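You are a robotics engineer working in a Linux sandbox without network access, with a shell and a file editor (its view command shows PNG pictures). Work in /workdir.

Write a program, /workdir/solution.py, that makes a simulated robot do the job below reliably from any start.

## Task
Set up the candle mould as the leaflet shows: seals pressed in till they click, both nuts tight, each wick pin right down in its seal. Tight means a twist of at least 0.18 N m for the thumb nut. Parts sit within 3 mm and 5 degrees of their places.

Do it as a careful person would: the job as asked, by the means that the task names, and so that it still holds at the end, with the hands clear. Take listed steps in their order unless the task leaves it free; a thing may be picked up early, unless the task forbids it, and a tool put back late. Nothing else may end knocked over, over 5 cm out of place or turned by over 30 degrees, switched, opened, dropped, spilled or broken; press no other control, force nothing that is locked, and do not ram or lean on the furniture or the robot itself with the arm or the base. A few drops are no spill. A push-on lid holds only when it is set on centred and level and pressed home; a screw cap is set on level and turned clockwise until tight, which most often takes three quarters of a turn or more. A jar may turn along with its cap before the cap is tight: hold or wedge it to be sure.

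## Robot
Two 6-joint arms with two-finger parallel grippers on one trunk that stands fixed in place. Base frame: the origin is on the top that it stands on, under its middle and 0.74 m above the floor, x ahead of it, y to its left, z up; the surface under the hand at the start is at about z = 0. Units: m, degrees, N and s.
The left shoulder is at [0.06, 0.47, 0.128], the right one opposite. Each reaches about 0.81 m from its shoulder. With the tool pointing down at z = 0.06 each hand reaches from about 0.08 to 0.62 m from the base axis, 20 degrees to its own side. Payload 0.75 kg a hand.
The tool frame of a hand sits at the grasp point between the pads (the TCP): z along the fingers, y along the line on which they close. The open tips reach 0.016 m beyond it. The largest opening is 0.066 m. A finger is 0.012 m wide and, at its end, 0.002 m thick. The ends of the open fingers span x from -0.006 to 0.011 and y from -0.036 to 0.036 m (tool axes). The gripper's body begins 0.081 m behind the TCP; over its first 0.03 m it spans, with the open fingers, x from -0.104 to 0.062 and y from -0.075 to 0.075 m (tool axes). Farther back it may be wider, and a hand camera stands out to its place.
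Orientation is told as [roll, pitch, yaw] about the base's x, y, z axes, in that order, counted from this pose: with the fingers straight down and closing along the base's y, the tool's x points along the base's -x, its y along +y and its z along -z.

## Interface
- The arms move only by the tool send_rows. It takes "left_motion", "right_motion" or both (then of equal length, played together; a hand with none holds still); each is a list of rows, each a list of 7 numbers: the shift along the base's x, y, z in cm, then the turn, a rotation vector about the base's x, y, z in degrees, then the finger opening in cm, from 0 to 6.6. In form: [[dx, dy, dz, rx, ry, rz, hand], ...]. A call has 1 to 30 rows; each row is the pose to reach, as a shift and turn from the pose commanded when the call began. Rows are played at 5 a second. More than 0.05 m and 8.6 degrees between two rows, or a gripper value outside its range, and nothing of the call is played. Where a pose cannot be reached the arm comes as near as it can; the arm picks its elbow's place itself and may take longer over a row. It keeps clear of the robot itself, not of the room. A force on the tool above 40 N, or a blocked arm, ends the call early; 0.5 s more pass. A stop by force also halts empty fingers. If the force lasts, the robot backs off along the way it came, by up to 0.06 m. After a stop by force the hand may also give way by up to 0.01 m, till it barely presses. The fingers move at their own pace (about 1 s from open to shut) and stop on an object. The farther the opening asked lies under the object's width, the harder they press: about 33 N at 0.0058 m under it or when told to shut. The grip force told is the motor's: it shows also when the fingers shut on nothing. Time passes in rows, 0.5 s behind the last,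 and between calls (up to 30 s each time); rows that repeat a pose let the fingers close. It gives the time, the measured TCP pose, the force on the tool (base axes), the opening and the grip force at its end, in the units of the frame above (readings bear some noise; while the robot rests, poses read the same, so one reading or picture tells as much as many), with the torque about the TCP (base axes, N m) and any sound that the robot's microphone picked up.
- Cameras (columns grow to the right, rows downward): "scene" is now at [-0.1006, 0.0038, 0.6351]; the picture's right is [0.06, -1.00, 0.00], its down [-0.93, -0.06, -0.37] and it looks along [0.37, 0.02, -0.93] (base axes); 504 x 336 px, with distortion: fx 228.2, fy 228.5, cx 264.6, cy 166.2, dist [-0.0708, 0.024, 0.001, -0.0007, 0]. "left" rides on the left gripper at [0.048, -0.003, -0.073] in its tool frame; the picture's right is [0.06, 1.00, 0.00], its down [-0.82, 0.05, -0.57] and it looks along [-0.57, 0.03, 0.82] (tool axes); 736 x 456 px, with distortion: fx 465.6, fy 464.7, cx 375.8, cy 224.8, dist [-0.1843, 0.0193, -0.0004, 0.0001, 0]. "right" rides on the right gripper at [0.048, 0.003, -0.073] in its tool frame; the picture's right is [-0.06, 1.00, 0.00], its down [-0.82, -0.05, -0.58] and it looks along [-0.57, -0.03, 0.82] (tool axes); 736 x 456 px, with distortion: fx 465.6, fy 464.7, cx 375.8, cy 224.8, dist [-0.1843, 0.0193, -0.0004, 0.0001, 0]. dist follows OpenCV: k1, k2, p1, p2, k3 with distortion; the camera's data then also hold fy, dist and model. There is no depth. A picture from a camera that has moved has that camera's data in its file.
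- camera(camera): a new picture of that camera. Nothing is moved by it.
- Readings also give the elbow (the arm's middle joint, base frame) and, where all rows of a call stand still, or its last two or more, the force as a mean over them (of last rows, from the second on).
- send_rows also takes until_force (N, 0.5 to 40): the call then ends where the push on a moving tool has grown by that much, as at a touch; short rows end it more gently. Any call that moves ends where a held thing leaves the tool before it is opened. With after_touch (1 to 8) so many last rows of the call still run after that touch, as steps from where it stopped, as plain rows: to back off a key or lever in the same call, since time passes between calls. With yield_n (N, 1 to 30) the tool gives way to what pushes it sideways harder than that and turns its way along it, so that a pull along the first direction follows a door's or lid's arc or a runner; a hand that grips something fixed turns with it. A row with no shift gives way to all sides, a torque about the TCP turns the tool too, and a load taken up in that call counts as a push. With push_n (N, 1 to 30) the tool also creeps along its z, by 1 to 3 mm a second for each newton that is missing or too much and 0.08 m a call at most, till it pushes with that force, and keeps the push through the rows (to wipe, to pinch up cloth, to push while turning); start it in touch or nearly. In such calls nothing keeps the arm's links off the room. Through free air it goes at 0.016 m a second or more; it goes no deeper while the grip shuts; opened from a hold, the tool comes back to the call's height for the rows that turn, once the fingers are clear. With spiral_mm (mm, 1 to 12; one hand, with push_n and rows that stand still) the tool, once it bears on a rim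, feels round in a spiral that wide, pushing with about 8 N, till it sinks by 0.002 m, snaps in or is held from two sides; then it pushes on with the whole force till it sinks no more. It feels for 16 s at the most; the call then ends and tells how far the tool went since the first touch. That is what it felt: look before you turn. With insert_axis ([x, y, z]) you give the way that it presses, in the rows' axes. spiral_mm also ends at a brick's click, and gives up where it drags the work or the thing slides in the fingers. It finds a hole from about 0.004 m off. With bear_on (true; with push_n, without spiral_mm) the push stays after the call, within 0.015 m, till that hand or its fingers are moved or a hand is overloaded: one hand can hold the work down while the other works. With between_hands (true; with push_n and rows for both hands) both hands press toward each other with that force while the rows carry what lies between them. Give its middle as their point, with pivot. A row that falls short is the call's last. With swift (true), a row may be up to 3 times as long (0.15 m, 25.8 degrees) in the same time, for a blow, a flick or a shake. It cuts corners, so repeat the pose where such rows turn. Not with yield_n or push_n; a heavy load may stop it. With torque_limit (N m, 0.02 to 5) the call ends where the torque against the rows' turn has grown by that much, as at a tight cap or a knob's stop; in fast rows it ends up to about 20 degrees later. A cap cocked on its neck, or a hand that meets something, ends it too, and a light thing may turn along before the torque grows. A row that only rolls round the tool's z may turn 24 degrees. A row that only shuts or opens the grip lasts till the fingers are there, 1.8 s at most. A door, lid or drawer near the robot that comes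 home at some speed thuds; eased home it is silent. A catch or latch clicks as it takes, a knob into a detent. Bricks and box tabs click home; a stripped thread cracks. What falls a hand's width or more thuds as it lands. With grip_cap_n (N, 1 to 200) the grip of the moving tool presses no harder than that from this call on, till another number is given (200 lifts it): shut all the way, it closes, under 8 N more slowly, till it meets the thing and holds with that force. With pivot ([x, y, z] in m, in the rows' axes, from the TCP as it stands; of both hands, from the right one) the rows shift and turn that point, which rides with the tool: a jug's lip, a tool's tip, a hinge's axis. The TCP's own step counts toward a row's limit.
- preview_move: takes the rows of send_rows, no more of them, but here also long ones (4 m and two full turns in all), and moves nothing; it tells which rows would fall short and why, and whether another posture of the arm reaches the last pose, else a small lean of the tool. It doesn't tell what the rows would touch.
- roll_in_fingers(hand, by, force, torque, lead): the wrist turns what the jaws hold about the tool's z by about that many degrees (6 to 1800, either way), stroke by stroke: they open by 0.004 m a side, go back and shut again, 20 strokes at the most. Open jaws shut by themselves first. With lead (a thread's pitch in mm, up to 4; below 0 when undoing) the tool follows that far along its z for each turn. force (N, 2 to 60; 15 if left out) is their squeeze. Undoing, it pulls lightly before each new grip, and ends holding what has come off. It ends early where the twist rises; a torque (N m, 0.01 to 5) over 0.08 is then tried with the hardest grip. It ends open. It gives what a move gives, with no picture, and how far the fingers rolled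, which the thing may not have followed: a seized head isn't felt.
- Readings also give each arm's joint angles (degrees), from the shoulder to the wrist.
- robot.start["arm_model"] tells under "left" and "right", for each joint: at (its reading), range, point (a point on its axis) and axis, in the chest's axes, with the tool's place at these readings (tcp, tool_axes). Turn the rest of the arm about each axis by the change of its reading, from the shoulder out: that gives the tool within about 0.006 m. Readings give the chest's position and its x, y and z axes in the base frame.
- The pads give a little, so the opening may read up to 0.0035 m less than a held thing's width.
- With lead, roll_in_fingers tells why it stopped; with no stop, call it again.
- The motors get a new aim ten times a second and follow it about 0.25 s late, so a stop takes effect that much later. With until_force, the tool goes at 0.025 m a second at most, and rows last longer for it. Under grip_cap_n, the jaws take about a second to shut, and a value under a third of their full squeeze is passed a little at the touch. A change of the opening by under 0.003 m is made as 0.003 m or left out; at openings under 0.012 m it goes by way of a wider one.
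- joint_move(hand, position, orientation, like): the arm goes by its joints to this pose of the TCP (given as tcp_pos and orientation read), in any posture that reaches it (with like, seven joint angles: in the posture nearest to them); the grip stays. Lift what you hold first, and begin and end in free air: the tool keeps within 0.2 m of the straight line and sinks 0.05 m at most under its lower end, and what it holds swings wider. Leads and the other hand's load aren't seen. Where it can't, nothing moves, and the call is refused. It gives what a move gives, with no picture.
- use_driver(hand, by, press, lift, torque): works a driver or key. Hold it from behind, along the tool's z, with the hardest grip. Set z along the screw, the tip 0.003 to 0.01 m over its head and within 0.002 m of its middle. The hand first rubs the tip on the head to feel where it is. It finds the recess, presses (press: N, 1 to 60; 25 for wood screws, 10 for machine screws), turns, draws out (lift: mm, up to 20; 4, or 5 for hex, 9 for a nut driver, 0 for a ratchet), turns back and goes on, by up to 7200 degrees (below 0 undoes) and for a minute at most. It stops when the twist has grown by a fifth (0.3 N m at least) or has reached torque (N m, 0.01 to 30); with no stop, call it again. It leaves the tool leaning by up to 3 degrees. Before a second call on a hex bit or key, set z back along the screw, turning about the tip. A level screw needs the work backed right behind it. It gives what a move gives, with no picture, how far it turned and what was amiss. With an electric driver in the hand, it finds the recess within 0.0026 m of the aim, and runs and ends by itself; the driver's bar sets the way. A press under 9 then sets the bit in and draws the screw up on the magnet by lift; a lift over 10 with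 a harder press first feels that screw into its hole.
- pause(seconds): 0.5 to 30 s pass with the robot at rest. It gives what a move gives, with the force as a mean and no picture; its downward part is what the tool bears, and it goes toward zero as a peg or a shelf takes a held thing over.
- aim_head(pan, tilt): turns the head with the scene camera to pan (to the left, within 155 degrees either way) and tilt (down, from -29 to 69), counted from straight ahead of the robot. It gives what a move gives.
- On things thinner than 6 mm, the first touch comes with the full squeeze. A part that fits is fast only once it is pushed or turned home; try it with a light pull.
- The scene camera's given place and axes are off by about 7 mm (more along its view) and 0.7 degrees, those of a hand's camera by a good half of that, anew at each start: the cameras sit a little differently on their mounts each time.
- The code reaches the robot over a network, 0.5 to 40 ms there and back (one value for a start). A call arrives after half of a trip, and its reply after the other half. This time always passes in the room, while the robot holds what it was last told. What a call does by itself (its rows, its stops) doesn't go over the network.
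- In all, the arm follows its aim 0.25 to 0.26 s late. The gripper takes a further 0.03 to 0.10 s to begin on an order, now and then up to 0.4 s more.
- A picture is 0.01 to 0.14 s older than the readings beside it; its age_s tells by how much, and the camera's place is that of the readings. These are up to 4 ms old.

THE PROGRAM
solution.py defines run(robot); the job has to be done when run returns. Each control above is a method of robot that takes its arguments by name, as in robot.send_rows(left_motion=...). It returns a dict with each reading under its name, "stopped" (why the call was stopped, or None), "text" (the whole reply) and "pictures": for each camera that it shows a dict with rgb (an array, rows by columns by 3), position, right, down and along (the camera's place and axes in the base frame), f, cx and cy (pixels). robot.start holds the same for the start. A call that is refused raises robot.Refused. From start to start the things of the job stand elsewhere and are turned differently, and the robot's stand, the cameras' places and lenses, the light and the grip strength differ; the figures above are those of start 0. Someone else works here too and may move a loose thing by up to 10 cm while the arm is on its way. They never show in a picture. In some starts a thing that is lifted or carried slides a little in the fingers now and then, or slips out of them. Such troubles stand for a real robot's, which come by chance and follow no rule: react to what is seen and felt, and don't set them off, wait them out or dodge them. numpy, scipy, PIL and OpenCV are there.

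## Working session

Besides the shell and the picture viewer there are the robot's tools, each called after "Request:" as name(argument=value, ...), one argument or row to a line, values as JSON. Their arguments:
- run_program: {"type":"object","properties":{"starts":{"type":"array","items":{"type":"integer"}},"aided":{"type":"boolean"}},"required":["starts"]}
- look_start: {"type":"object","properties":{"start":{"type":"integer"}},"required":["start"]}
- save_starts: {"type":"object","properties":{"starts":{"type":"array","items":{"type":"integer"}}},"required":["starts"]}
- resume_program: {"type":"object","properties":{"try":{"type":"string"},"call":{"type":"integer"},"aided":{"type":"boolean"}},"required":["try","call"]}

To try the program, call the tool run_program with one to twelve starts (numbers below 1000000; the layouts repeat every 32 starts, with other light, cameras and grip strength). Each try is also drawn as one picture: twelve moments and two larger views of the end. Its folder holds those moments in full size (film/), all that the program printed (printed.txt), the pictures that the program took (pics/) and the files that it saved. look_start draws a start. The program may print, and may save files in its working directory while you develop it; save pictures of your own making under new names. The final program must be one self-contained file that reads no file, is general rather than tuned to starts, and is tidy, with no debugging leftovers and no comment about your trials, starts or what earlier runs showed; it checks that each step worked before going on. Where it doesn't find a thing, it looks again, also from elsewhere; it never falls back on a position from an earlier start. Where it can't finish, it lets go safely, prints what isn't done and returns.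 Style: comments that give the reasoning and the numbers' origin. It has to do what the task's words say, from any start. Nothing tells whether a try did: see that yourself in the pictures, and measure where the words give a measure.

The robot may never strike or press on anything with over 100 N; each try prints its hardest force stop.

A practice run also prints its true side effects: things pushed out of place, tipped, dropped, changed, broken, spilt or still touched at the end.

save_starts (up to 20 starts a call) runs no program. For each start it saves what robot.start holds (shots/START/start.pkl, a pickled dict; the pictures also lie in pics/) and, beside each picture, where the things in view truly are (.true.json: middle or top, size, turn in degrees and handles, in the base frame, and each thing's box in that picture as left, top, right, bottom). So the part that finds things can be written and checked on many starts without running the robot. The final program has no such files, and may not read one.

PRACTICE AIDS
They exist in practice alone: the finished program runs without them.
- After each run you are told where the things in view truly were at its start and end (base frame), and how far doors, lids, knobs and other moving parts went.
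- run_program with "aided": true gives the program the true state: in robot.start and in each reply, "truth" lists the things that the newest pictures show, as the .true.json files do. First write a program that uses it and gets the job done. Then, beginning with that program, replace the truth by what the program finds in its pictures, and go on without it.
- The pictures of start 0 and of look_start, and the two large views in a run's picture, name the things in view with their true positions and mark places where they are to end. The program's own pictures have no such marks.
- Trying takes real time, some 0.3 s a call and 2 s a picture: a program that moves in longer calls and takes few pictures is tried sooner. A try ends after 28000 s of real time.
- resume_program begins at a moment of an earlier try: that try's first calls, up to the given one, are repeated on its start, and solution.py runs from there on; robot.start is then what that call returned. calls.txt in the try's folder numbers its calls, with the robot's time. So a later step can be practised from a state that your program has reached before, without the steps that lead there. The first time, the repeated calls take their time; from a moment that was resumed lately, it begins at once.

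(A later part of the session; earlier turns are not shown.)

```bash
cd /workdir && cat src/m1_math.py src/m3_arm.py
```

```text
import collections
import copy
import heapq
import itertools

import cv2
import numpy as np
from scipy.linalg import block_diag
from scipy.spatial import ConvexHull
from scipy.spatial.transform import Rotation

MM = 1e-3
DEG = np.pi / 180
UP = np.array([0, 0, 1.0])
NOTE = lambda *a: None  # DEV


class Trouble(Exception):
    """A step did not work; the caller may try it again."""


class Moved(Trouble):
    """A thing has been moved, and found again."""


class Askew(Trouble):
    """A part sits so badly in the fingers that it has to be set down and taken anew."""


class Lost(Trouble):
    """A thing is nowhere to be seen."""


# ---------------------------------------------------------------------------
# Poses: 4 x 4 matrices, metres and radians
# ---------------------------------------------------------------------------

def pose(R=np.eye(3), p=(0, 0, 0)):
    M = np.eye(4)
    M[:3, :3], M[:3, 3] = R, p
    return M


def inverse(M):
    return pose(M[:3, :3].T, -M[:3, :3].T @ M[:3, 3])


def turn(w):
    return cv2.Rodrigues(np.asarray(w, float))[0]


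def turn_of(R):
    return Rotation.from_matrix(R).as_rotvec()


def twist(x):
    return pose(turn(x[3:6]), x[:3])


def untwist(M):
    return np.r_[M[:3, 3], turn_of(M[:3, :3])]


def about_x(a):
    c, s = np.cos(a), np.sin(a)
    return np.array([[1, 0, 0], [0, c, -s], [0, s, c]])


def about_y(a):
    c, s = np.cos(a), np.sin(a)
    return np.array([[c, 0, s], [0, 1, 0], [-s, 0, c]])


def about_z(a):
    c, s = np.cos(a), np.sin(a)
    return np.array([[c, -s, 0], [s, c, 0], [0, 0, 1]])


def apply(M, P):
    return np.asarray(P) @ M[:3, :3].T + M[:3, 3]


def shifted(M, d):
    return pose(M[:3, :3], M[:3, 3] + d)


def raised(M, h):
    return shifted(M, (0, 0, h))


def nudged(M, x):
    """M shifted by x[:3] and turned by x[3:] about its own origin, both in the outer axes."""
    return pose(turn(x[3:6]) @ M[:3, :3], M[:3, 3] + x[:3])


def gap(M, goal):
    """The nudge that takes M to goal."""
    return np.r_[goal[:3, 3] - M[:3, 3], turn_of(goal[:3, :3] @ M[:3, :3].T)]


def upright(x, y, yaw=0.0, z=0.0):
    return pose(about_z(yaw), (x, y, z))


def yaw_of(M):
    return np.arctan2(M[1, 0], M[0, 0])


def tilt_of(M):
    return np.arccos(np.clip(M[2, 2], -1, 1))


def norm(v):
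    return float(np.linalg.norm(v))


def wrap(a):
    return (a + np.pi) % (2 * np.pi) - np.pi


# ---------------------------------------------------------------------------
# Arm geometry, read off robot.start["arm_model"]
# ---------------------------------------------------------------------------

FINGERS_DOWN = np.diag([-1.0, 1.0, -1.0])
SHOULDER = {"left": np.array([0.06, 0.47, 0.128]), "right": np.array([0.06, -0.47, 0.128])}
UPPER_ARM = np.array([0.05955, 0, 0.3])
FOREARM, HAND = 0.3, 0.1997
# The joints turn about z, y, y, z, y, z. These are the left arm's ranges as planned with; the
# right arm's mirror them. preview_move refuses the waist beyond 77 degrees inward and 64
# outward. The elbow is kept from straightening and the wrist bent one way, off their
# singular poses.
JOINT_RANGE = np.array([(-75.5, 62), (-62, 66), (33, 157), (-125, 125), (16, 120), (-167, 167)]) * DEG


def skeleton(shoulder, q):
    """Points on the six joint axes, the axes, and the tool pose, given the shoulder's pose."""
    R, p, points, axes = shoulder[:3, :3], shoulder[:3, 3], [], []
    for j, link in enumerate([None, None, UPPER_ARM, None, (0, 0, FOREARM), None]):
        if link is not None:
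            p = p + R @ link
        roll = j in (0, 3, 5)
        points.append(p)
        axes.append(R[:, 2 if roll else 1])
        R = R @ (about_z if roll else about_y)(q[j])
    return np.array(points), np.array(axes), pose(R, p + HAND * R[:, 2])


def forward(shoulder, q):
    return skeleton(shoulder, q)[2]


def jacobian(shoulder, q, at=None):
    points, axes, tool = skeleton(shoulder, q)
    at = tool[:3, 3] if at is None else at
    return np.hstack([np.cross(axes, at - points), axes]).T


def joints_for(shoulder, M):
    """The elbow-up, wrist-bent joint angles for a tool pose; None beyond the arm's length."""
    M = inverse(shoulder) @ M
    d = M[:3, 3] - HAND * M[:3, 2]
    upper, crook = norm(UPPER_ARM), np.arctan2(UPPER_ARM[0], UPPER_ARM[2])
    c = (d @ d - upper ** 2 - FOREARM ** 2) / (2 * upper * FOREARM)
    if abs(c) > 1:
        return None
    bend = np.arccos(c)
    waist = np.arctan2(d[1], d[0])
    lift = (np.arctan2(np.hypot(d[0], d[1]), d[2]) - crook
            - np.arctan2(FOREARM * np.sin(bend), upper + FOREARM * c))
    elbow = bend + crook
    W = (about_z(waist) @ about_y(lift + elbow)).T @ M[:3, :3]
    return np.array([waist, lift, elbow, np.arctan2(W[1, 2], W[0, 2]),
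                     np.arccos(np.clip(W[2, 2], -1, 1)), np.arctan2(W[2, 1], -W[2, 0])])


def leeway(hand, q):
    """How far each joint is from the nearer end of its range."""
    q = q if hand == "left" else q * (-1, 1, 1, -1, 1, -1)
    return np.minimum(q - JOINT_RANGE[:, 0], JOINT_RANGE[:, 1] - q)


def leaning(azimuth, lean):
    """Tool axes with the fingers closing level. The camera looks toward azimuth; a positive
    lean swings the fingers that way (camera below), a negative one back (camera on top)."""
    return about_z(azimuth) @ about_y(-lean) @ FINGERS_DOWN
# ---------------------------------------------------------------------------
# Moving an arm
# ---------------------------------------------------------------------------

# Joint stiffness in N m per radian, from the torque read against the lag while pressing.
STIFFNESS = np.array([80, 240, 240, 60, 80, 25])
ROLL = np.eye(6)[5]
# The controller passes over changes of aim under about 2 mm and half a degree, so a fine step
# is made in rows of (share of the step, roll in degrees): the roll makes it take note of each.
FINE_STEP = ((0.25, 1.5), (0.5, -1.5), (0.75, 1.5), (1, -1.5), (1, 0), (1, 0))


def dead_band(shoulder, q):
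    """How far a joint's aim has to lie from the joint before it moves down (row 0) or up
    (row 1). The band's middle and width grow with the weight on the joint; the factors
    (degrees, degrees per N m) were fitted to slow steps all over the workspace."""
    points, axes, tool = skeleton(shoulder, q)
    masses = [(1, 0.79, (points[1] + 2 * points[2]) / 3),
              (2, 0.73, points[2] + 0.62 * (points[4] - points[2])),
              (4, 0.72, apply(tool, (-0.007, 0, -0.104)))]
    load = sum((np.arange(6) <= last) * (axes * np.cross(centre - points, (0, 0, -9.81 * mass))).sum(1)
               for last, mass, centre in masses)
    middle = -load * (0, 0.145, 0.135, 0.65, 0.25, 0)
    half = (0.14, 0.19, 0.08, 0.1, 0.16, 0.1) + np.abs(load) * (0, 0.087, 0.09, 0, 0, 0)
    return np.array([middle - half, middle + half]) * DEG


class Arm:
    """All poses and joint angles here are true ones: readings plus the offsets found by
    calibration. Only `aim`, the pose last commanded, is in the controller's terms."""

    def __init__(self, link, hand):
        self.link, self.hand = link, hand
        self.nominal = self.shoulder = pose(p=SHOULDER[hand])
        self.offset = np.zeros(6)
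        self.opening = OPEN
        self.aim = None
        self.mount = self.mount_by_fingers = self.mount_information = None
        # The part in the fingers, the grip it was taken with, and the tool's pose in its frame.
        self.load = self.grip = self.grasp = None

    def body(self):
        if self.load:
            return Body(self.grip.width, self.load, self.grasp)
        return Body(max(self.opening, self.read("opening")))

    def read(self, name):
        return self.link.latest[f"{self.hand}_{name}"]

    def q_read(self):
        R = Rotation.from_euler("xyz", self.read("orientation"), degrees=True).as_matrix()
        return joints_for(self.nominal, pose(R @ FINGERS_DOWN, self.read("tcp_pos")))

    def q(self):
        return self.q_read() + self.offset

    def tool(self, q=None):
        return forward(self.shoulder, self.q() if q is None else q)

    def reach(self, M):
        """Joint angles for a tool pose, or None if they are out of range."""
        q = joints_for(self.shoulder, M)
        return q if q is not None and leeway(self.hand, q - self.offset).min() > 0 else None

    def band(self, q):
        return dead_band(self.shoulder, q)

    def take_charge(self, q=None):
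        """Rows count from the commanded pose, which no reading tells. A joint move sets it."""
        q = self.q() if q is None else q
        aim = q - self.offset + self.band(q).mean(0)
        M = forward(self.nominal, aim)
        angles = Rotation.from_matrix(M[:3, :3] @ FINGERS_DOWN).as_euler("xyz", degrees=True)
        self.link.call("joint_move", hand=self.hand, position=M[:3, 3].tolist(),
                       orientation=angles.tolist())
        self.aim = aim

    def rows(self, start, aims):
        shifts = [gap(forward(self.nominal, start), forward(self.nominal, a)) for a in aims]
        return {f"{self.hand}_motion": [[*(s[:3] * 100).tolist(), *(s[3:] / DEG).tolist(), self.opening * 100]
                                        for s in shifts]}

    def allows(self, q):
        """Asks the controller whether it would let the arm come down to q."""
        start, goal = self.q_read(), q - self.offset
        above = np.r_[goal[0], np.array([-10, 90, 0, 100]) * DEG, goal[5]]
        aims = [*np.linspace(start, above, 6)[1:], *np.linspace(above, goal, 5)[1:]]
        reply = self.link.call("preview_move", **self.rows(start if self.aim is None else self.aim, aims))
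        short_rows = reply.get(f"{self.hand} hand would fall short", "").split("(")[0]
        return str(len(aims)) not in short_rows

    def play(self, aims, **options):
        """Sends joint aims as rows. Returns False if the robot did not get through them."""
        if self.aim is None:
            # The last call was cut short, which leaves the command about where the arm is.
            start = self.q_read()
        else:
            start = self.aim
        # send_rows refuses steps over 5 cm or 8.6 degrees (24 for a pure roll); those are split.
        steps = []
        for a, b in zip([start] + aims, aims):
            d = gap(forward(self.nominal, a), forward(self.nominal, b))
            widest = 23 * DEG if np.allclose(a[:5], b[:5]) else 8 * DEG
            n = int(max(norm(d[:3]) / 0.047, norm(d[3:]) / widest)) + 1
            steps += [a + (b - a) * k / n for k in range(1, n + 1)]
        # Twenty rows turn less than half a circle, so their rotation vectors do not wrap.
        for k in range(0, len(steps), 20):
            reply = self.link.call("send_rows", **self.rows(start, steps[k:k + 20]), **options)
            if reply["stopped"] or any("out of reach" in key for key in reply):
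                self.aim = None
                return False
            start = steps[k:k + 20][-1]
        if self.aim is not None:
            self.aim = start
        return True

    def lag(self):
        return self.band(self.q()).mean(0) if self.aim is None else self.aim - self.q_read()

    def aims_for(self, path, push=None):
        """Each joint's aim leads it along the path by the edge of its dead band. push holds a
        joint torque for each row, which is made by aiming beyond."""
        here = self.q()
        lag = np.clip(self.lag(), *self.band(here))
        heading, aims = np.zeros(6), []
        for k, q in enumerate(path):
            moving = np.abs(q - here) > 0.03 * DEG
            heading = np.where(moving, np.sign(q - here), heading)
            here = np.where(moving, q, here)
            spring = 0 if push is None else push[k] / STIFFNESS
            side = np.where(np.abs(spring) > 0.05 * DEG, np.sign(spring), heading)
            low, high = self.band(q)
            aims.append(q - self.offset + spring + np.where(side > 0, high, np.where(side < 0, low, lag)))
        return aims

    def follow(self, path, push=None, hold=1):
        """Goes through the joint angles in path, one a row."""
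        aims = self.aims_for(path, push)
        return self.play(aims + aims[-1:] * hold)

    def move(self, path):
        """follow in free air."""
        if not self.follow(path):
            raise Trouble(f"the {self.hand} arm was stopped")
        if self.aim is None:
            self.take_charge(path[-1])

    def spaced(self, corners, pace=1.0):
        """Rows along a polyline in joint space, easing in and out at each corner. At full pace
        a row is 4 cm or 7 degrees, just within the limits of send_rows."""
        path = []
        for a, b in zip(corners, corners[1:]):
            s = np.linspace(0, 1, 25)
            poses = [self.tool(a + t * (b - a)) for t in s]
            steps = [gap(m, n) for m, n in zip(poses, poses[1:])]
            cost = np.cumsum([0] + [max(norm(d[:3]) / 0.04, norm(d[3:]) / (7 * DEG), 1e-9) for d in steps]) / pace
            n = int(np.ceil(cost[-1])) + 1
            rate = np.minimum(np.minimum(np.arange(n) + 1, n - np.arange(n)) / 2, 1)
            path += [a + t * (b - a) for t in np.interp(np.cumsum(rate) / rate.sum() * cost[-1], cost, s)]
        return path

    def line(self, goal, step, start=None):
        """Joint angles along the straight way to a tool pose, `step` metres apart."""
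        start = self.tool() if start is None else start
        d = gap(start, goal)
        n = int(max(norm(d[:3]) / step, norm(d[3:]) / (5 * DEG))) + 1
        path = [joints_for(self.shoulder, nudged(start, d * k / n)) for k in range(1, n + 1)]
        if any(q is None for q in path):
            raise Trouble(f"out of the {self.hand} arm's reach")
        return path

    def glide(self, goal, step=10 * MM):
        self.move(self.line(goal, step))

    def settle(self, goal, spot, within=0.5 * MM, lever=0.04, tries=3):
        """Brings a spot, given in the tool frame, to where it is at the goal pose. Height matters
        less, and a turn counts as at the end of the lever. Small steps are made without the
        shoulder, which has the most friction."""
        weight = np.array([1, 1, 0.3, lever, lever, lever])
        for k in range(tries + 1):
            q, now = self.q(), self.tool()
            at = apply(now, spot)
            miss = np.r_[apply(goal, spot) - at, gap(now, goal)[3:]] * weight
            if k == tries or max(norm(miss[:2]), abs(miss[2]), norm(miss[3:])) < within:
                self.link.note("settle", self.hand, k, miss / weight)  # DEV
                return
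            J = jacobian(self.shoulder, q, at) * weight[:, None]
            for used in (np.arange(6) != 1, np.ones(6)):
                step = np.linalg.solve((J * used).T @ (J * used) + 1e-5 * np.eye(6), (J * used).T @ miss)
                if norm(miss - J @ step) < 0.7 * within:
                    break
            if self.aim is None:
                self.take_charge()
            # At rest in free air the aim lies within the dead band; a record of it that doesn't is off.
            self.aim = self.q_read() + np.clip(self.lag(), *self.band(q))
            change = self.aims_for([q + step])[0] - self.aim
            if not self.play([self.aim + share * change + roll * DEG * ROLL for share, roll in FINE_STEP]):
                raise Trouble(f"the {self.hand} arm was stopped")

    def press(self, goal, force, step=2 * MM, hold=2):
        """Goes straight to goal and there builds up a force (a vector, N) by aiming beyond it
        as far as the soft joints yield under that force, so that it has no sideways part."""
        path = self.line(goal, step)
        torque = jacobian(self.shoulder, path[-1])[:3].T @ force
        ramp = int(norm(force) / 4) + 1
        push = [0 * torque] * len(path) + [torque * k / ramp for k in range(1, ramp + 1)]
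        return self.follow(path + path[-1:] * ramp, push, hold)

    def roll(self, angle, **options):
        """Turns the last joint alone, clockwise as the hand looks if positive, in calls of less
        than half a circle. The other joints are aimed at the middles of their dead bands, or the
        roll would shake them on. Returns False if the turn was stopped."""
        if self.aim is None:
            self.take_charge()
        start, pieces = np.r_[(self.q_read() + self.band(self.q()).mean(0))[:5], self.aim[5]], int(abs(angle) / (161 * DEG)) + 1
        first = [start + np.clip(angle, -6 * DEG, 6 * DEG) * ROLL] * bool(abs(angle) > 6 * DEG)
        for piece in range(pieces):
            if not self.play(first * (piece == 0) + [start + angle * (piece + 1) / pieces * ROLL] * 2, **options):
                self.take_charge()
                return False
        return True

    def set_fingers(self, opening, **options):
        self.opening = float(np.clip(opening, 0, OPEN))
        aim = self.q_read() if self.aim is None else self.aim
        self.play([aim] * 2, **options)


class Link:
    """The robot, with the newest readings kept at hand."""

    def __init__(self, robot):
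        self.robot, self.latest, self.sounds = robot, robot.start, []
        self.note = getattr(robot, "note", lambda *a: None)  # DEV

    def call(self, name, **arguments):
        try:
            reply = getattr(self.robot, name)(**arguments)
        except self.robot.Refused as refusal:
            raise Trouble(f"{name} was refused: {refusal}") from refusal
        if "left_tcp_pos" in reply:
            self.latest = reply
        if reply.get("heard"):
            self.sounds.append(reply["heard"])
        return reply
```

```bash
cd /workdir && cat src/m2_shapes.py src/m4_plan.py
```

```text
# ---------------------------------------------------------------------------
# The kit. Sizes were measured in close-up pictures. A part's frame has its origin
# in the middle of its underside, z up, and x from the small mould to the large one.
# ---------------------------------------------------------------------------

SIZES = ("small", "medium", "large")
SOCKET_X = np.array([-56.1, -7.1, 50]) * MM
TUBE_R = np.array([16, 20, 24]) * MM
POST_X, POST_R, POST_TOP = 98 * MM, 4 * MM, 152 * MM
BASE_TOP = 20 * MM
FLANGE = 15 * MM
# Height of each part's underside in the finished mould.
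SEAT_Z = {"seal": 15 * MM, "tube": 31 * MM, "pan": 101 * MM, "bridge": 123 * MM,
          "nut": 139 * MM, "pin": 26 * MM}


class Cylinder:
    def __init__(self, r, z0, z1, x=0.0):
        self.r, self.z0, self.z1, self.x = r, z0, z1, x

    def ring(self, r, z, n):
        a = np.arange(n) * 2 * np.pi / n
        return np.c_[self.x + r * np.cos(a), r * np.sin(a), np.full(n, z)]

    def corners(self):
        return np.vstack([self.ring(self.r, z, 12) for z in (self.z0, self.z1)])

    def loop(self):
        """Points round the side, seen from above, and their outward normals."""
        P = self.ring(self.r, 0, int(self.r / (0.5 * MM)) + 8)
        return P, (P - (self.x, 0, 0)) / self.r

    def balls(self, step):
        """Rows of x, y, z, radius that cover the surface; a rod is a string of beads."""
        if self.r < 5 * MM:
            z = np.arange(self.z1 - self.r / 2, self.z0, -4 * MM)
            return np.c_[np.full(len(z), self.x), 0 * z, z, np.full(len(z), self.r)]
        rings = [(self.r, z) for z in np.arange(self.z1, self.z0, -step)]
        rings += [(r, self.z1) for r in np.arange(self.r - step, 0, -step)]
        P = np.vstack([self.ring(r, z, int(2 * np.pi * r / step) + 3) for r, z in rings])
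        return np.c_[P, np.zeros(len(P))]

    def contains(self, P, grow):
        return ((np.hypot(P[:, 0] - self.x, P[:, 1]) < self.r + grow)
                & (P[:, 2] > self.z0 - grow) & (P[:, 2] < self.z1 + grow))

    def hides(self, P, eye, grow):
        """Which sight lines from the points P to the eye pass through the solid. It is grown all
        round but at the top, so that what stands on it isn't hidden."""
        d, o = eye - P + 1e-12, P[:, :2] - (self.x, 0)
        a, b = (d[:, :2] ** 2).sum(1), (o * d[:, :2]).sum(1)
        disc = b * b - a * ((o * o).sum(1) - (self.r + grow) ** 2)
        root = np.sqrt(np.maximum(disc, 0))
        ta, tb = (self.z0 - grow - P[:, 2]) / d[:, 2], (self.z1 - grow / 5 - P[:, 2]) / d[:, 2]
        enter = np.maximum(np.maximum((-b - root) / a, np.minimum(ta, tb)), 0)
        leave = np.minimum(np.minimum((-b + root) / a, np.maximum(ta, tb)), 1)
        return (disc > 0) & (leave > enter)


class Box:
    def __init__(self, x, y, z, corner=1.5):
        """Ranges in millimetres, and how far the upright edges are rounded."""
        self.lo, self.hi = np.array([x, y, z], float).T * MM
        self.z0, self.z1, self.corner = self.lo[2], self.hi[2], corner * MM

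    def loop(self):
        P, out = [], []
        for along, across in ((0, 1), (1, 0)):
            a, b = self.lo[along] + self.corner, self.hi[along] - self.corner
            t = np.linspace(a, b, min(int((b - a) / (3 * MM)) + 3, 36))
            for level, sign in ((self.lo[across], -1), (self.hi[across], 1)):
                P.append(np.outer(t, np.eye(3)[along]) + level * np.eye(3)[across])
                out.append(np.tile(sign * np.eye(3)[across], (len(t), 1)))
        return np.vstack(P), np.vstack(out)

    def corners(self):
        return np.array(list(itertools.product(*zip(self.lo, self.hi))))

    def balls(self, step):
        axes = [np.linspace(a, b, int((b - a) / step) + 2) for a, b in zip(self.lo, self.hi)]
        P = np.array(list(itertools.product(*axes)))
        P = P[((P[:, :2] == self.lo[:2]).any(1) | (P == self.hi).any(1))]
        return np.c_[P, np.zeros(len(P))]

    def contains(self, P, grow):
        return ((P > self.lo - grow) & (P < self.hi + grow)).all(1)

    def hides(self, P, eye, grow):
        d = eye - P + 1e-12
        ta, tb = (self.lo - grow - P) / d, (self.hi + (grow, grow, -grow / 5) - P) / d
        return np.minimum(np.maximum(ta, tb).min(1), 1) > np.maximum(np.minimum(ta, tb).max(1), 0)


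def solids_of(kind, r):
    if kind == "seal":
        return [Cylinder(r + 1 * MM, 0, FLANGE), Cylinder(r - 2.3 * MM, FLANGE, 27 * MM)]
    if kind == "tube":
        return [Cylinder(r, 0, 75 * MM)]
    if kind == "base":
        return [Box((-115, 115), (-40, 40), (0, BASE_TOP / MM), 8)] + [
            Cylinder(POST_R, BASE_TOP, POST_TOP, s * POST_X) for s in (-1, 1)]
    return {"pan": [Box((-111, 111), (-29, 29), (0, 22))],
            "bridge": [Box((-110.8, 110.8), (-9, 9), (0, 16))],
            "nut": [Cylinder(14 * MM, 0, 16 * MM)],
            "pin": [Cylinder(1.5 * MM, 0, 113 * MM), Cylinder(7 * MM, 113 * MM, 133 * MM)],
            "block": [Box((-68, 68), (-15, 15), (0, 38))],
            # The leaflet with its prop; its frame leans with it, in the middle of its lower edge.
            "leaflet": [Box((-212, 212), (0, 165), (0, 308))]}[kind]


def hidden(P, eye, parts, grow=1.5 * MM):
    """Which of the points P the parts hide from the eye."""
    gone = np.zeros(len(P), bool)
    for part in parts:
        back = inverse(part.pose)
        for solid in part.solids:
            gone[~gone] = solid.hides(apply(back, P[~gone]), apply(back, eye), grow)
    return gone


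def planes_of(points):
    return np.unique(np.round(ConvexHull(points).equations, 6), axis=0)


class Part:
    def __init__(self, kind, size=None, at=None):
        self.kind, self.size, self.pose = kind, size, at
        self.r = TUBE_R[size] if kind in ("seal", "tube") else None
        self.name = f"{SIZES[size]} {kind}" if self.r else kind
        self.round = kind in ("seal", "tube", "nut", "pin")
        self.solids = solids_of(kind, self.r)
        self.balls = np.vstack([s.balls((18 if kind == "leaflet" else 7) * MM) for s in self.solids])
        self.corners = np.vstack([s.corners() for s in self.solids])
        self.height = self.corners[:, 2].max()
        self.placed = self.held = False
        self.squash = 1.0

    def middle(self):
        return apply(self.pose, (0, 0, self.height / 2))


# ---------------------------------------------------------------------------
# Clearance
# ---------------------------------------------------------------------------

# The gripper as convex pieces in the tool frame, drawn round it in pictures that the other
# hand took. A finger is given for the +y side, with y counted from its pad.
def finger_piece(*levels):
    return MM * np.array([(x, y, z) for xs, ys, z in levels for x in xs for y in ys], float)


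FINGER_TIP = finger_piece(((-4, 9), (0, 3), 16), ((-6, 10), (6,), 9), ((-15, 16), (0, 13), -8))
FINGER = finger_piece(((-15, 16), (0, 13), -8), ((-29, 29), (3,), -41), ((-20, 20), (26,), -37),
                      ((-29, 29), (4, 26), -68))
GRIPPER_BODY = [Box((-28, 22), (-75, 75), (-96, -68)).corners(),       # rail
                Box((-40, 22), (-25, 25), (-190, -96)).corners(),      # motors
                Box((22, 62), (-11, 11), (-92, -70)).corners(),        # hand camera
                Box((-104, -40), (-23, 23), (-137, -90)).corners()]    # bracket opposite
OPEN = 66 * MM
AMPLE = 40 * MM
# On its way the arm strays from the planned path by up to a centimetre.
MARGIN = 18 * MM


class Body:
    """What rides on the wrist: the gripper at some opening and perhaps a held part."""
    cache = {}

    def __init__(self, opening, held=None, grasp=None):
        key = round(opening / MM)
        if key not in self.cache:
            pieces = [(piece + (0, key * MM / 2, 0)) * (1, side, 1)
                      for piece in (FINGER_TIP, FINGER) for side in (1, -1)] + GRIPPER_BODY
            self.cache[key] = pieces, [planes_of(p) for p in pieces]
        pieces, planes = self.cache[key]
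        if held is not None:
            load = [apply(inverse(grasp), s.corners()) for s in held.solids]
            pieces, planes = pieces + load, planes + [planes_of(p) for p in load]
        self.corners, self.planes = np.vstack(pieces), np.vstack(planes).astype(np.float32)
        self.starts = np.cumsum([0] + [len(p) for p in planes[:-1]])
        self.lo, self.hi = self.corners.min(0) - AMPLE, self.corners.max(0) + AMPLE


class Room:
    """The table and everything on it, as a cloud of small balls."""

    def __init__(self, parts, extra=(), floor=0.0):
        """Everything below `floor` counts as solid."""
        self.floor = floor
        clouds = [np.c_[apply(p.pose, p.balls[:, :3]), p.balls[:, 3]] for p in parts]
        # The robot's own camera pole and arm bases. The controller refuses poses near them,
        # so they are drawn generously.
        z = np.arange(0, 0.7, 0.015)
        clouds.append(np.c_[-0.02 - 0.1 * z, 0 * z, z, np.where(z < 0.03, 0.06, 0.045)])
        for shoulder in SHOULDER.values():
            foot = Cylinder(0.11, 0, 0.025).balls(0.015)
            clouds += [foot + (*shoulder[:2], 0, 0.005), [(*shoulder[:2], 0.06, 0.075)]]
        balls = np.vstack(clouds + list(extra))
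        self.centres, self.radii = balls[:, :3].T.astype(np.float32), balls[:, 3].astype(np.float32)
        self.tall = balls[balls[:, 2] + balls[:, 3] > 0.07][::2]

    def clearance(self, arm, q, body):
        """Smallest gap between the arm and the room, counted up to AMPLE."""
        points, _, tool = skeleton(arm.shoulder, q)
        least = min(AMPLE, apply(tool, body.corners)[:, 2].min() - self.floor)
        back = inverse(tool).astype(np.float32)
        local = back[:3, :3] @ self.centres + back[:3, 3:]
        near = ((local + self.radii > body.lo[:, None]) & (local - self.radii < body.hi[:, None])).all(0)
        if near.any():
            d = body.planes[:, :3] @ local[:, near] + body.planes[:, 3:]
            d = np.min([piece.max(0) for piece in np.split(d, body.starts[1:])], axis=0)
            least = min(least, (d - self.radii[near]).min())
        # The forearm, as a capsule of 4 cm from elbow to wrist.
        elbow, along = points[2], points[4] - points[2]
        rel = self.tall[:, :3] - elbow
        rel -= np.clip(rel @ along / (along @ along), 0, 1)[:, None] * along
        return float(min(least, (np.sqrt((rel * rel).sum(1)) - self.tall[:, 3]).min() - 0.04))

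    def passable(self, arm, a, b, body, margin):
        """Whether the straight way in joint space keeps the margin. Each step is no longer
        than the gap just found allows."""
        sweep = np.abs(b - a) @ (0.7, 0.7, 0.55, 0.3, 0.3, 0.14) + 1e-9
        s = 0.0
        while s < 1:
            free = self.clearance(arm, a + s * (b - a), body)
            if free < margin:
                return False
            s += max(free - margin / 2, 3 * MM) / sweep
        return True

    def way_up(self, arm, q, body):
        """Joint angles a centimetre apart, from q straight up to where the arm is clear."""
        path, gaps, tool = [q], [self.clearance(arm, q, body)], arm.tool(q)
        while gaps[-1] < MARGIN and len(path) < 16:
            q = arm.reach(raised(tool, 0.01 * len(path)))
            if q is None or np.abs(q - path[-1]).max() > 0.3:
                break
            path.append(q)
            gaps.append(self.clearance(arm, q, body))
        return path[:np.argmax(np.array(gaps) - 0.2 * MM * np.arange(len(gaps))) + 1]

    def has_space(self, part, at):
        """Whether the part would stand 3 cm from everything else, seen from above."""
        local = np.abs(apply(inverse(at), self.centres.T)[:, :2]) - np.abs(part.corners[:, :2]).max(0)
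        return (local.max(1) - self.radii).min() > 0.03

    def route(self, arm, start, goal, body, margin):
        """Joint waypoints from start to goal: the shortest way over a small road map of poses
        above and behind both ends. Ends that are themselves tight are left and entered with
        a margin to match."""
        nodes = [start, goal]
        for q in (start, goal):
            M = arm.tool(q)
            inward = arm.shoulder[:3, 3] - M[:3, 3]
            inward = np.r_[inward[:2], 0] / norm(inward[:2])
            for up, back in itertools.product((0.03, 0.07, 0.13, 0.2), (0, 0.05, 0.12)):
                for way in (inward, np.array([-1.0, 0, 0]))[:2 if back else 1]:
                    nodes.append(arm.reach(shifted(M, way * back + (0, 0, up))))
            # Leaning the whole arm back lifts the hand even where going straight up is out of range.
            nodes += [q - (0, back * DEG, 0, 0, 0, 0) for back in (5, 12, 22) if q[1] > (back - 55) * DEG]
            for roll in (q[5], (start[5] + goal[5]) / 2):
                nodes.append(np.r_[q[0], np.array([-20, 90, 0, 100]) * DEG, roll])
        nodes = [q for q in nodes if q is not None]
        free = [self.clearance(arm, q, body) for q in nodes]
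        places = [arm.tool(q)[:3, 3] for q in nodes]
        queue, reached = [(0.0, 0.0, [0])], set()
        length = lambda i, j: norm(places[i] - places[j]) + 0.05 * np.abs(nodes[i] - nodes[j]).max()
        while queue:
            _, cost, path = heapq.heappop(queue)
            j = path[-1]
            if j in reached:
                continue
            if len(path) > 1:
                i = path[-2]
                need = min(margin, min(free[i], free[j]) - 2 * MM)
                if need < margin - 2 * MM and length(i, j) > 0.15:
                    continue
                if not self.passable(arm, nodes[i], nodes[j], body, need):
                    continue
            if j == 1:
                return [nodes[k] for k in path]
            reached.add(j)
            for k in range(1, len(nodes)):
                if k not in reached and (k == 1 or free[k] > margin):
                    step = cost + length(j, k) + 0.02
                    heapq.heappush(queue, (step + length(k, 1), step, path + [k]))
        return None
# ---------------------------------------------------------------------------
# Choosing a grip
# ---------------------------------------------------------------------------

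# Where the pads bear on a thing, in the tool frame: on the fingers' middle line, 8 mm from the tips.
PINCH = np.array([2.5, 0, 8]) * MM


class Grip:
    """A way to hold a part: the tool's pose in the part's frame and the width between the pads."""

    def __init__(self, at, azimuth, lean, width, cost, spare=16 * MM):
        R = leaning(azimuth * DEG, lean * DEG)
        self.pose = pose(R, np.array(at) * MM - R @ PINCH)
        self.lean, self.width, self.cost = lean, width, cost
        self.wide = min(OPEN, width + spare)
        self.loose = min(OPEN, width + 7 * MM)


def pokes_of(part):
    """The shut fingertips, 8 mm beyond the pinch, on the middle of a part's top."""
    return [Grip(part.height / MM * UP - 8 * leaning(0, lean * DEG)[:, 2], 0, lean, 0, (lean / 20) ** 2)
            for lean in range(-20, 21, 10)]


def grips_of(part, relay=False):
    """Grips with the part standing upright. relay adds those that only serve to shift it."""
    if part.kind == "seal":
        return [Grip((0, 0, 24.5), 0, lean, 2 * part.r - 4.6 * MM, (lean / 50) ** 2)
                for lean in range(-50, 61, 10)]
    if part.kind == "tube":
        return [Grip((0, 0, 60), 0, lean, 2 * part.r, (lean / 50) ** 2) for lean in range(-50, 51, 10)]
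    if part.kind == "nut":
        # To be turned, it has to be on the last joint's axis.
        return [Grip((0 if lean else -PINCH[0] / MM, 0, 11.5), 0, lean, 28 * MM, (lean / 50) ** 2)
                for lean in (range(-30, 31, 10) if relay else [0])]
    if part.kind == "pin":
        return [Grip((0, 0, 122), 0, lean, 14 * MM, ((lean + 62) / 15) ** 2) for lean in (-70, -65, -60, -55)]
    width, z = (58 * MM, 13) if part.kind == "pan" else (18 * MM, 11.5)
    grips = [Grip((x, 0, z), azimuth, lean, width, (lean / 30) ** 2 + (x / 25) ** 2)
             for x in (range(-45, 46, 15) if relay else (-15, 0, 15))
             for azimuth in (0, 180) for lean in range(-40 if relay else -20, 41 if relay else 21, 10)]
    if relay and part.kind == "pan":
        # Across one of the two end compartments, which lets the tool lean the other way.
        grips += [Grip((x, 0, 20), azimuth, lean, 26.5 * MM, 4 + (lean / 30) ** 2, 12 * MM)
                  for x in (-97.7, 97.7) for azimuth in (90, -90) for lean in range(-30, 31, 10)]
    return grips


class Station:
    """The arm at a part's place with a given grip: where it takes the part up or sets it down."""

    def __init__(self, arm, grip, part_pose, rise, cost):
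        self.arm, self.grip, self.part_pose, self.rise, self.cost = arm, grip, part_pose, rise, cost
        self.tool, self.allowed = part_pose @ grip.pose, None


def best_station(arm, grip, part, at, room, opening, rise):
    """The best way, if there is one, to bring this grip to a part at the pose `at`, coming
    straight down from `rise` above. A round part may be met from any side."""
    comfort = np.array([3, 5, 15, 50, 20, 12]) * DEG
    reachable = []
    for spin in range(0, 360, 6) if part.round else [0]:
        spun = at @ pose(about_z(spin * DEG))
        low = arm.reach(spun @ grip.pose)
        high = None if low is None else arm.reach(raised(spun @ grip.pose, rise))
        if high is not None and np.abs(high - low).max() < 1:
            strain = np.maximum(1 - np.minimum(leeway(arm.hand, low), leeway(arm.hand, high)) / comfort, 0)
            reachable.append((2 * strain @ strain + 0.05 * low[5] ** 2, spun, low, high))
    best, body = None, Body(opening)
    for effort, spun, low, high in sorted(reachable, key=lambda way: way[0]):
        if best and best.cost < effort + 0.1:
            break
        tight = room.clearance(arm, low, body)
        # Being close from above is harmless, so the sideways gap is taken a little higher.
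        side = room.clearance(arm, low + (high - low) * min(1, 12 * MM / rise), body) if tight > 1.5 * MM else 0
        cost = effort + max(2 - side / (10 * MM), 0) ** 2 * 2 + max(1 - tight / (3 * MM), 0)
        if side > 4 * MM and not (best and best.cost < cost):
            best = Station(arm, grip, spun, rise, cost)
    return best
```

```bash
cd /workdir && cat src/m7_search.py src/m8_bench.py
```

```text
# ---------------------------------------------------------------------------
# Finding things on the table
# ---------------------------------------------------------------------------

CELL = 2.5 * MM
TABLE = np.stack(np.meshgrid(np.arange(-0.12, 0.72, CELL), np.arange(-0.66, 0.66, CELL), [0.0],
                             indexing="ij"), -1)[:, :, 0]
# The cue that a thing fills its footprint with, and the height at which it does.
MARK = {"base": ("green", 16 * MM), "leaflet": ("white", 0), "seal": ("red", 15 * MM),
        "tube": ("dark", 75 * MM), "pan": ("blue", 12 * MM), "bridge": ("yellow", 10 * MM),
        "nut": ("yellow", 12 * MM), "pin": ("dark", 127 * MM)}
# How things stand, where it isn't flat on the table: the pins in their block, the leaflet leaning.
STANCE = {"pin": pose(p=(0, 0, 5 * MM)), "leaflet": pose(about_x(-30 * DEG))}


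def plan_view(views, cue, height, screens):
    """A cue from 0 to 1 on a level plane, averaged over the views; and how well each cell is seen."""
    total, weight = np.zeros((2, *TABLE.shape[:2]), np.float32)
    for view in views:
        P = TABLE + height * UP
        seen = np.float32(view.shows(P.reshape(-1, 3), screens).reshape(P.shape[:2]))
        value = view.sample(view.cues[cue], view.project(P)) / 255
        if cue == "dark":
            # Exposure differs from picture to picture, so darkness counts against the surroundings.
            around = cv2.blur(value * seen, (31, 31)) / (cv2.blur(seen, (31, 31)) + 1e-3)
            value = np.clip((value - around) / 0.12, 0, 1)
        seen *= view.sharpness(P)
        total, weight = total + seen * value, weight + seen
    return total / (weight + 1e-6), weight


def candidates(part, stance, marks, seen, area, count):
    """The poses at which the part's footprint is best filled and its surroundings empty."""
    solid = part.solids[-1 if part.kind == "pin" else 0]
    shape, yaws = apply(stance, solid.corners()), np.arange(-180, 0, 4) * DEG
    if part.kind == "leaflet":
        # Only its lower margin lies on the table, and it faces the robot.
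        shape, yaws = Box((-210, 210), (0, 20), (0, 0)).corners(), np.arange(-125, -54, 3) * DEG
    half = int(np.linalg.norm(shape[:, :2], axis=1).max() / CELL) + 5
    marks = np.where(seen > 0, marks, 0.2).astype(np.float32)
    best, best_yaw = np.full(marks.shape, -1.0), np.zeros(marks.shape)
    for yaw in [0] if part.round and tilt_of(stance) < 0.1 else yaws:
        inside = np.zeros((2 * half + 1,) * 2, np.float32)
        cells = (shape @ about_z(yaw).T)[:, 1::-1] / CELL + half
        cv2.fillConvexPoly(inside, cv2.convexHull(np.int32(cells * 16)), 1, shift=4)
        band = cv2.dilate(inside, cv2.getStructuringElement(cv2.MORPH_ELLIPSE, (7, 7))) - inside
        match = cv2.filter2D(marks, -1, inside / inside.sum() - band / band.sum())
        best, best_yaw = np.maximum(best, match), np.where(match > best, yaw, best_yaw)
    found, best = [], best * area
    for _ in range(count):
        i, j = np.unravel_index(best.argmax(), best.shape)
        if best[i, j] > 0.15:
            found.append(upright(*TABLE[i, j, :2], best_yaw[i, j]))
        cv2.circle(best, (int(j), int(i)), min(half, 14), -1, -1)
    return found


def appraise(part, at, views, others):
    """Slides the part over the table, from `at` to where the four best views show it. Returns how
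    well they bear it out (0 to 1), how much they count together, and the pose."""
    trial = copy.copy(part)
    trial.pose, others = at, [p for p in others if p is not part]
    looks = []
    for view in views:
        if view.shows(apply(at, part.corners)).any():
            edges, share = edges_in(view, [trial], others)
            looks += [(share ** 2 * float(view.sharpness(trial.middle())), view, edges)] * (share > 0.3)
    if not looks:
        return 0.0, 0.0, at
    looks = sorted(looks, key=lambda look: -look[0])[:4]
    frame = upright(*trial.middle()[:2], yaw_of(at))
    turning = 0.0 if part.round and tilt_of(at) < 0.1 else 3 * DEG
    fits = []
    for _, view, edges in looks:
        spread = np.array([view.slack, view.slack, 0, 0, 0, turning])
        fits.append(Fit(view, edges, frame, spread + 1e-5, spread))
    weight, support = np.array([look[0] for look in looks]), np.array([fit.support for fit in fits])
    x = np.average([fit.x for fit in fits], axis=0, weights=weight * support ** 4 + 1e-9)
    return weight @ support / (weight.sum() + 0.01), weight.sum(), frame @ twist(x) @ inverse(frame) @ at


def overlap(a, b):
    """Whether two parts would stand in each other."""
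    def pierces(p, q):
        P = apply(inverse(q.pose) @ p.pose, p.balls[:, :3])
        return any(solid.contains(P, -1.5 * MM).any() for solid in q.solids)
    return norm(a.middle() - b.middle()) < 10 * MM or pierces(a, b) or pierces(b, a)


def search(wanted, views, known, area, proof):
    """Gives the wanted parts, all of one kind, the poses within `area` that the views bear out
    best. A find needs views that count `proof` together. Parts that aren't found keep the
    pose None; likely places that want a closer look are returned."""
    kind = wanted[0].kind
    stance, screens = STANCE.get(kind, np.eye(4)), [p for p in known if p.kind == "leaflet"]
    marks, seen = plan_view(views, *MARK[kind], screens)
    offers, hints, known = [], [], list(known)
    for part in {part.size: part for part in wanted}.values():
        for spot in candidates(part, stance, marks, seen, area, {"tube": 10, "pin": 14, "nut": 8}.get(kind, 4)):
            # Pan and bridge look alike from either end but for their holes. The base is laid
            # out, and the leaflet faces the robot, with x to the robot's right.
            for flip in (0, np.pi) if kind in ("pan", "bridge") else (0,):
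                at = spot @ pose(about_z(flip)) @ stance
                if not any(norm(other.middle()[:2] - at[:2, 3]) < 12 * MM for other in known):
                    offers.append((*appraise(part, at, views, known), part.size))
    for support, weight, at, size in sorted(offers, key=lambda offer: -offer[0]):
        part = next((p for p in wanted if p.size == size and p.pose is None), None)
        trial = copy.copy(wanted[0] if part is None else part)
        trial.pose = at
        free = not any(overlap(trial, other) for other in known)
        NOTE("offer", kind, size, support, weight, at, free)  # DEV
        if part is not None and free and support > (0.4 + 0.25 * proof if weight > proof else 0.3):
            if weight > proof:
                part.pose = at
                known.append(part)
            else:
                hints.append(trial.middle())
    return hints
# ---------------------------------------------------------------------------
# Knowing the table
# ---------------------------------------------------------------------------

# A true fit has a support of 0.6 to 0.9, a chance one about 0.3.
BORNE_OUT = 0.45
# The kinds in the order in which they are searched for: the plainest first.
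KINDS = ("pan", "bridge", "seal", "pin", "tube", "nut")


def sizes(*values):
    """Three lengths in millimetres and three angles in degrees, as a twist."""
    return np.array(values) * ([MM] * 3 + [DEG] * 3)


def fit_parts(view, parts, others, frame, sigma, spread, reaches=(6, 4, 3, 2)):
    """Fits parts as one body, leaving their poses as they are."""
    return Fit(view, edges_in(view, parts, others)[0], frame, sigma + 1e-6, spread, reaches)


class Bench:
    """The robot, and what it knows of the things on the table."""

    def __init__(self, robot):
        self.link = Link(robot)
        self.arms = [Arm(self.link, hand) for hand in SHOULDER]
        self.base, self.leaflet, self.block = Part("base"), Part("leaflet"), Part("block")
        self.kit = [Part(kind, size) for kind in ("seal", "tube") for size in range(3)]
        self.kit += [Part(kind) for kind in ("pan", "bridge", "nut", "nut", "pin", "pin", "pin")]
        self.head_mount, self.neighbours, self.area = np.eye(4), [], None

    def standing(self, *but):
        return [p for p in [self.base, self.leaflet, self.block] + self.kit
                if p.pose is not None and not p.held and p not in but]

    def mould(self, *but):
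        return [p for p in self.standing(*but) if p is self.base or p.placed]

    def room(self, *but, beside=None):
        """A part that has not been found may stand anywhere."""
        floor = max([p.height + 5 * MM for p in self.kit if p.pose is None], default=0)
        other = [arm_balls(arm) for arm in self.arms if beside and arm is not beside]
        return Room(self.standing(*but), self.neighbours + other, floor)

    # ----- getting about

    def drive(self, arm, goal):
        """Straight up out of a tight place, across, and straight down to the joint angles."""
        room, body = self.room(beside=arm), arm.body()
        out, down = room.way_up(arm, arm.q(), body), room.way_up(arm, goal, body)[::-1]
        # At half the pace the arm strays half as far.
        for pace in (1, 0.5):
            corners = room.route(arm, out[-1], down[0], body, MARGIN * pace)
            if corners:
                return arm.move(out[1:] + arm.spaced(corners, pace) + down[1:])
        raise Trouble(f"the {arm.hand} arm has no clear way")

    def park(self, arm):
        """Straight ahead of its shoulder the arm is clear of the other and of the head's view."""
        q = arm.reach(pose(FINGERS_DOWN, (0.3, SHOULDER[arm.hand][1], 0.32)))
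        if np.abs(arm.q() - q).max() > 10 * DEG:
            self.drive(arm, q)

    def make_way_for(self, arm):
        for other in self.arms:
            if other is not arm:
                self.park(other)

    def go(self, arm, goal):
        self.make_way_for(arm)
        self.drive(arm, goal)

    # ----- looking

    def picture(self, camera):
        return self.link.call("camera", camera=camera)["pictures"][camera]

    def look(self, arm):
        view = View(self.picture(arm.hand), arm.tool() @ arm.mount)
        view.block_balls(np.vstack([POLE] + [arm_balls(a)[:10 if a is arm else None] for a in self.arms]))
        hide_fingers(view, arm.tool(), arm.read("opening"))
        view.arm, view.q_read = arm, arm.q_read()
        NOTE("view", arm.hand, view.pose, arm.tool())  # DEV
        return view

    def overview(self):
        picture = self.picture("scene")
        axes = Rotation.from_matrix(np.array([picture[name] for name in ("right", "down", "along")]).T)
        view = View(picture, pose(axes.as_matrix(), picture["position"]) @ self.head_mount, 7 * MM)
        view.block_balls(np.vstack([POLE] + [arm_balls(arm) for arm in self.arms]))
        NOTE("view", "scene", view.pose, None)  # DEV
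        return view

    def vantages(self, arm, target, distance, leans):
        """(joint angles, lean, camera place) from which the arm's camera sees the target a little
        above the middle of its picture, clear of the fingers."""
        room, found = self.room(), []
        ease = np.array([4, 5, 15, 30, 10, 8]) * DEG
        for azimuth, lean in itertools.product(range(0, 360, 20), leans):
            R = leaning(azimuth * DEG, lean * DEG)
            tool = pose(R, target - apply(pose(R) @ arm.mount, distance * np.array([0, -0.15, 1])))
            q, eye = arm.reach(tool), apply(tool, arm.mount[:3, 3])
            if (q is not None and (leeway(arm.hand, q) > ease).all() and room.clearance(arm, q, Body(OPEN)) > 0.025
                    and not hidden(target[None], eye, [self.leaflet]).any()):
                found.append((q, lean, eye))
        return found

    def look_at(self, target, distance, leans, dislike=lambda lean, eye: 0):
        """Takes an empty hand to the vantage that is least disliked and least far to go."""
        options = [(dislike(lean, eye) + 0.3 * norm(q - arm.q()), arm, q)
                   for arm in self.arms if not arm.load for q, lean, eye in self.vantages(arm, target, distance, leans)]
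        if not options:
            return None
        _, arm, q = min(options, key=lambda option: option[0])
        arm.opening = OPEN
        self.go(arm, q)
        return self.look(arm)

    # ----- the first survey

    def find_from_head(self, part):
        """For the big things. The head is turned only if they don't show."""
        for arm in self.arms:
            self.park(arm)
        for pan, tilt in ((0, 58), (15, 50), (-15, 50), (0, 66)):
            self.link.call("aim_head", pan=pan, tilt=tilt)
            view, trial = self.overview(), Part(part.kind)
            view.slack = 12 * MM
            search([trial], [view], [], np.abs(TABLE[..., 1]) < 0.4, 0)
            if trial.pose is not None:
                return trial.pose
        raise Trouble(f"the {part.name} is not to be seen")

    def calibration_poses(self, arm):
        """Vantages on the base, each chosen to tell most about the errors that those before it
        leave open (the joints' offsets and the base's place)."""
        target = apply(self.base.pose, (0, 0, 0.03))
        options = [q for distance in (0.24, 0.3) for q, _, _ in self.vantages(arm, target, distance, range(-60, 21, 15))]
        noise = sizes(0.5, 0.5, 0.5, 0.15, 0.15, 0.15)[:, None]
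        rows = [np.c_[jacobian(arm.shoulder, q, target), np.eye(6)[:, [0, 1, 5]]] / noise for q in options]
        known = np.diag(np.array([2 * DEG] * 6 + [0.01, 0.01, 2 * DEG]) ** -2)
        while options:
            k = int(np.argmax([np.linalg.slogdet(known + J.T @ J)[1] for J in rows]))
            known = known + rows[k].T @ rows.pop(k)
            yield options.pop(k)

    def calibrate_on(self, views):
        """Fits the base in each view, first from afar (the hands may be 4 cm and 12 degrees off
        their readings), then closely. Returns the sightings that agree."""
        passes = ([(sizes(40, 40, 0, 0, 0, 12), (16, 12, 9)), (np.zeros(6), (12, 8, 6, 4))],
                  [(sizes(8, 8, 0, 0, 0, 2), (9, 6, 4, 3))], [(np.zeros(6), (4, 3, 2, 2))])
        for stages in passes:
            sightings = []
            for view in views:
                seen = copy.copy(self.base)
                for spread, reaches in stages:
                    fit = fit_parts(view, [seen], [], seen.pose, sizes(20, 20, 20, 3, 3, 3), spread, reaches)
                    seen.pose = fit.motion @ seen.pose
                if fit.count > 60:
                    sightings.append(Sighting(view.arm, view.q_read, inverse(view.pose) @ seen.pose, fit))
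            self.base.pose = calibrate(self.arms, sightings, self.base.pose)
            for view in views:
                view.pose = view.arm.tool(view.q_read + view.arm.offset) @ view.arm.mount
        NOTE("calibration", [(s.arm.hand, s.misfit, s.support) for s in sightings], [(a.offset, a.shoulder, a.mount) for a in self.arms], self.base.pose)  # DEV
        return [s for s in sightings if s.misfit < 2.5 and s.support > BORNE_OUT]

    def calibrate_arms(self):
        """Five good views an arm put the hands within about 0.5 mm and 0.15 degrees."""
        views, agreeing, poses = [], [], {arm: self.calibration_poses(arm) for arm in self.arms}
        for _ in range(4):
            lacking = {arm: 5 - sum(s.arm is arm for s in agreeing) for arm in self.arms}
            if max(lacking.values()) <= 0:
                return views
            for arm in self.arms:
                for q in itertools.islice(poses[arm], max(lacking[arm], 0)):
                    self.go(arm, q)
                    views.append(self.look(arm))
            agreeing = self.calibrate_on(views)
        if min(sum(s.arm is arm for s in agreeing) for arm in self.arms) < 4:
            raise Trouble("the views of the base do not agree")
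        return views

    def survey(self):
        start = self.link.latest
        for arm in self.arms:
            arm.take_charge()
        for arm in self.arms:
            self.park(arm)
            fit_mount(arm, [(start["pictures"][arm.hand], start[f"{arm.hand}_opening"]),
                            (self.picture(arm.hand), arm.read("opening"))])
        self.leaflet.pose = self.find_from_head(self.leaflet)
        self.base.pose = self.find_from_head(self.base)
        # The kit is laid out within half a metre of the base. Beyond that, on the right, stands
        # other work, which is kept clear of as a block 11 cm high.
        x, y = self.base.pose[:2, 3]
        self.area = (np.abs(TABLE[..., 0] - x) < 0.36) & (np.abs(TABLE[..., 1] - y) < 0.53)
        self.neighbours = [Box((-200, 300), (-800, -515), (0, 110)).balls(0.02) + (x, y, 0, 0)]
        views = self.calibrate_arms()

        # The base, now well known, shows how the head's camera sits on its mount.
        for arm in self.arms:
            self.park(arm)
        view = self.overview()
        fit = fit_parts(view, [self.base], [], view.pose, sizes(7, 7, 12, 0.7, 0.7, 0.7), sizes(25, 25, 0, 0, 0, 0))
        if fit.support > BORNE_OUT:
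            self.head_mount = inverse(twist(fit.x))
            view.pose = view.pose @ self.head_mount
            self.leaflet.pose = appraise(self.leaflet, self.leaflet.pose, [view], [])[2]
        self.find(self.kit, views + [view], self.area)

        # The pins' block is the colour of the table; it lies under them.
        pins = np.array([p.pose[:2, 3] for p in self.kit if p.kind == "pin"])
        along = np.linalg.svd(pins - pins.mean(0))[2][0]
        self.block.pose = upright(*pins.mean(0), np.arctan2(along[1], along[0]))

    # ----- finding things

    def blind_spot(self, views, area, visited):
        """The middle of the largest part of the area that no view shows well."""
        behind = apply(inverse(self.leaflet.pose), TABLE)
        area = area & ((behind[..., 1] < -0.02) | (np.abs(behind[..., 0]) > 0.22))
        for foot in (*SHOULDER.values(), (-0.12, 0)):
            area = area & (np.linalg.norm(TABLE[..., :2] - foot[:2], axis=2) > 0.13)
        lack = cv2.blur(area * np.exp(-2 * plan_view(views, "red", 0.04, [self.leaflet])[1]), (61, 61)) * area
        for spot in visited:
            lack *= np.linalg.norm(TABLE - spot * (1, 1, 0), axis=2) > 0.1
        return TABLE[np.unravel_index(lack.argmax(), lack.shape)] + 0.04 * UP

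    def find(self, parts, views, area):
        """Searches the views, and looks at likely and ill-seen places till the parts are found."""
        visited = []
        while True:
            hints = []
            for kind in KINDS:
                wanted = [p for p in parts if p.kind == kind and p.pose is None]
                if wanted:
                    hints += search(wanted, views, self.standing(), area, 0.5)
            missing = [p.name for p in parts if p.pose is None]
            NOTE("find", missing, hints, [(p.name, p.pose) for p in self.standing()])  # DEV
            if not missing:
                return
            if len(visited) == 14:
                raise Lost(f"not found: {', '.join(missing)}")
            hints = [h for h in hints if all(norm(h - spot) > 0.04 for spot in visited)]
            visited.append(hints[0] if hints else self.blind_spot(views, area, visited))
            # At a lean of -35 degrees the camera looks straight down.
            view = self.look_at(visited[-1], 0.36, range(-55, 6, 10), lambda lean, eye: abs(lean + 30) / 15)
            views = views + [view] * (view is not None)

    def find_again(self, part):
        """Only new pictures count for a thing that has been moved or dropped."""
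        last, part.pose = (self.base if part.pose is None else part).middle(), None
        for arm in self.arms:
            self.park(arm)
        views = [self.overview(), self.look_at(last * (1, 1, 0), 0.36, range(-55, 6, 10), lambda lean, eye: abs(lean + 30) / 15)]
        near = np.linalg.norm(TABLE[..., :2] - last[:2], axis=2) < 0.15
        self.find([part], [view for view in views if view], self.area | near)

    def shift_mould(self, motion):
        for part in self.mould():
            part.pose = motion @ part.pose

    def view_mould(self, but=None, apart_from=None):
        """Looks at the mould broadside from 0.26 m and brings its place up to date. Returns the view
        and how it shows the mould displaced, or None if it doesn't show it there."""
        def dislike(lean, eye):
            side = apply(inverse(self.base.pose), eye)
            again = 0 if apart_from is None else 3 * (norm(eye - apart_from.pose[:3, 3]) < 0.1)
            return abs(lean - 5) / 20 + 2 * abs(side[0]) / norm(side[:2]) + again

        height = max(p.pose[2, 3] + p.height * (p is not self.base) for p in self.mould())
        view = self.look_at(apply(self.base.pose, (0, 0, height / 2)), 0.26 + height / 3, range(-25, 26, 10), dislike)
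        if view is None:
            raise Trouble("no hand can look at the mould")
        fit = fit_parts(view, self.mould(but), self.standing(), self.base.pose, sizes(5, 5, 1, 0.1, 0.1, 3),
                        sizes(10, 10, 0, 0, 0, 4))
        NOTE("mould", fit.x, fit.support, fit.count)  # DEV
        if fit.support < BORNE_OUT:
            return view, None
        # A shift under a millimetre is more likely the arm's error than the mould's.
        share = 1 if norm(fit.x[:2]) + 0.1 * abs(fit.x[5]) > 1.2 * MM else 0.3
        moved = self.base.pose @ twist(share * fit.x * (1, 1, 0, 0, 0, 1)) @ inverse(self.base.pose)
        self.shift_mould(moved)
        return view, fit.motion @ inverse(moved)

    def find_mould(self):
        found = self.find_from_head(self.base)
        self.shift_mould(found @ inverse(self.base.pose))
        if self.view_mould()[1] is None:
            raise Trouble("the mould is not where the head's camera showed it")
```

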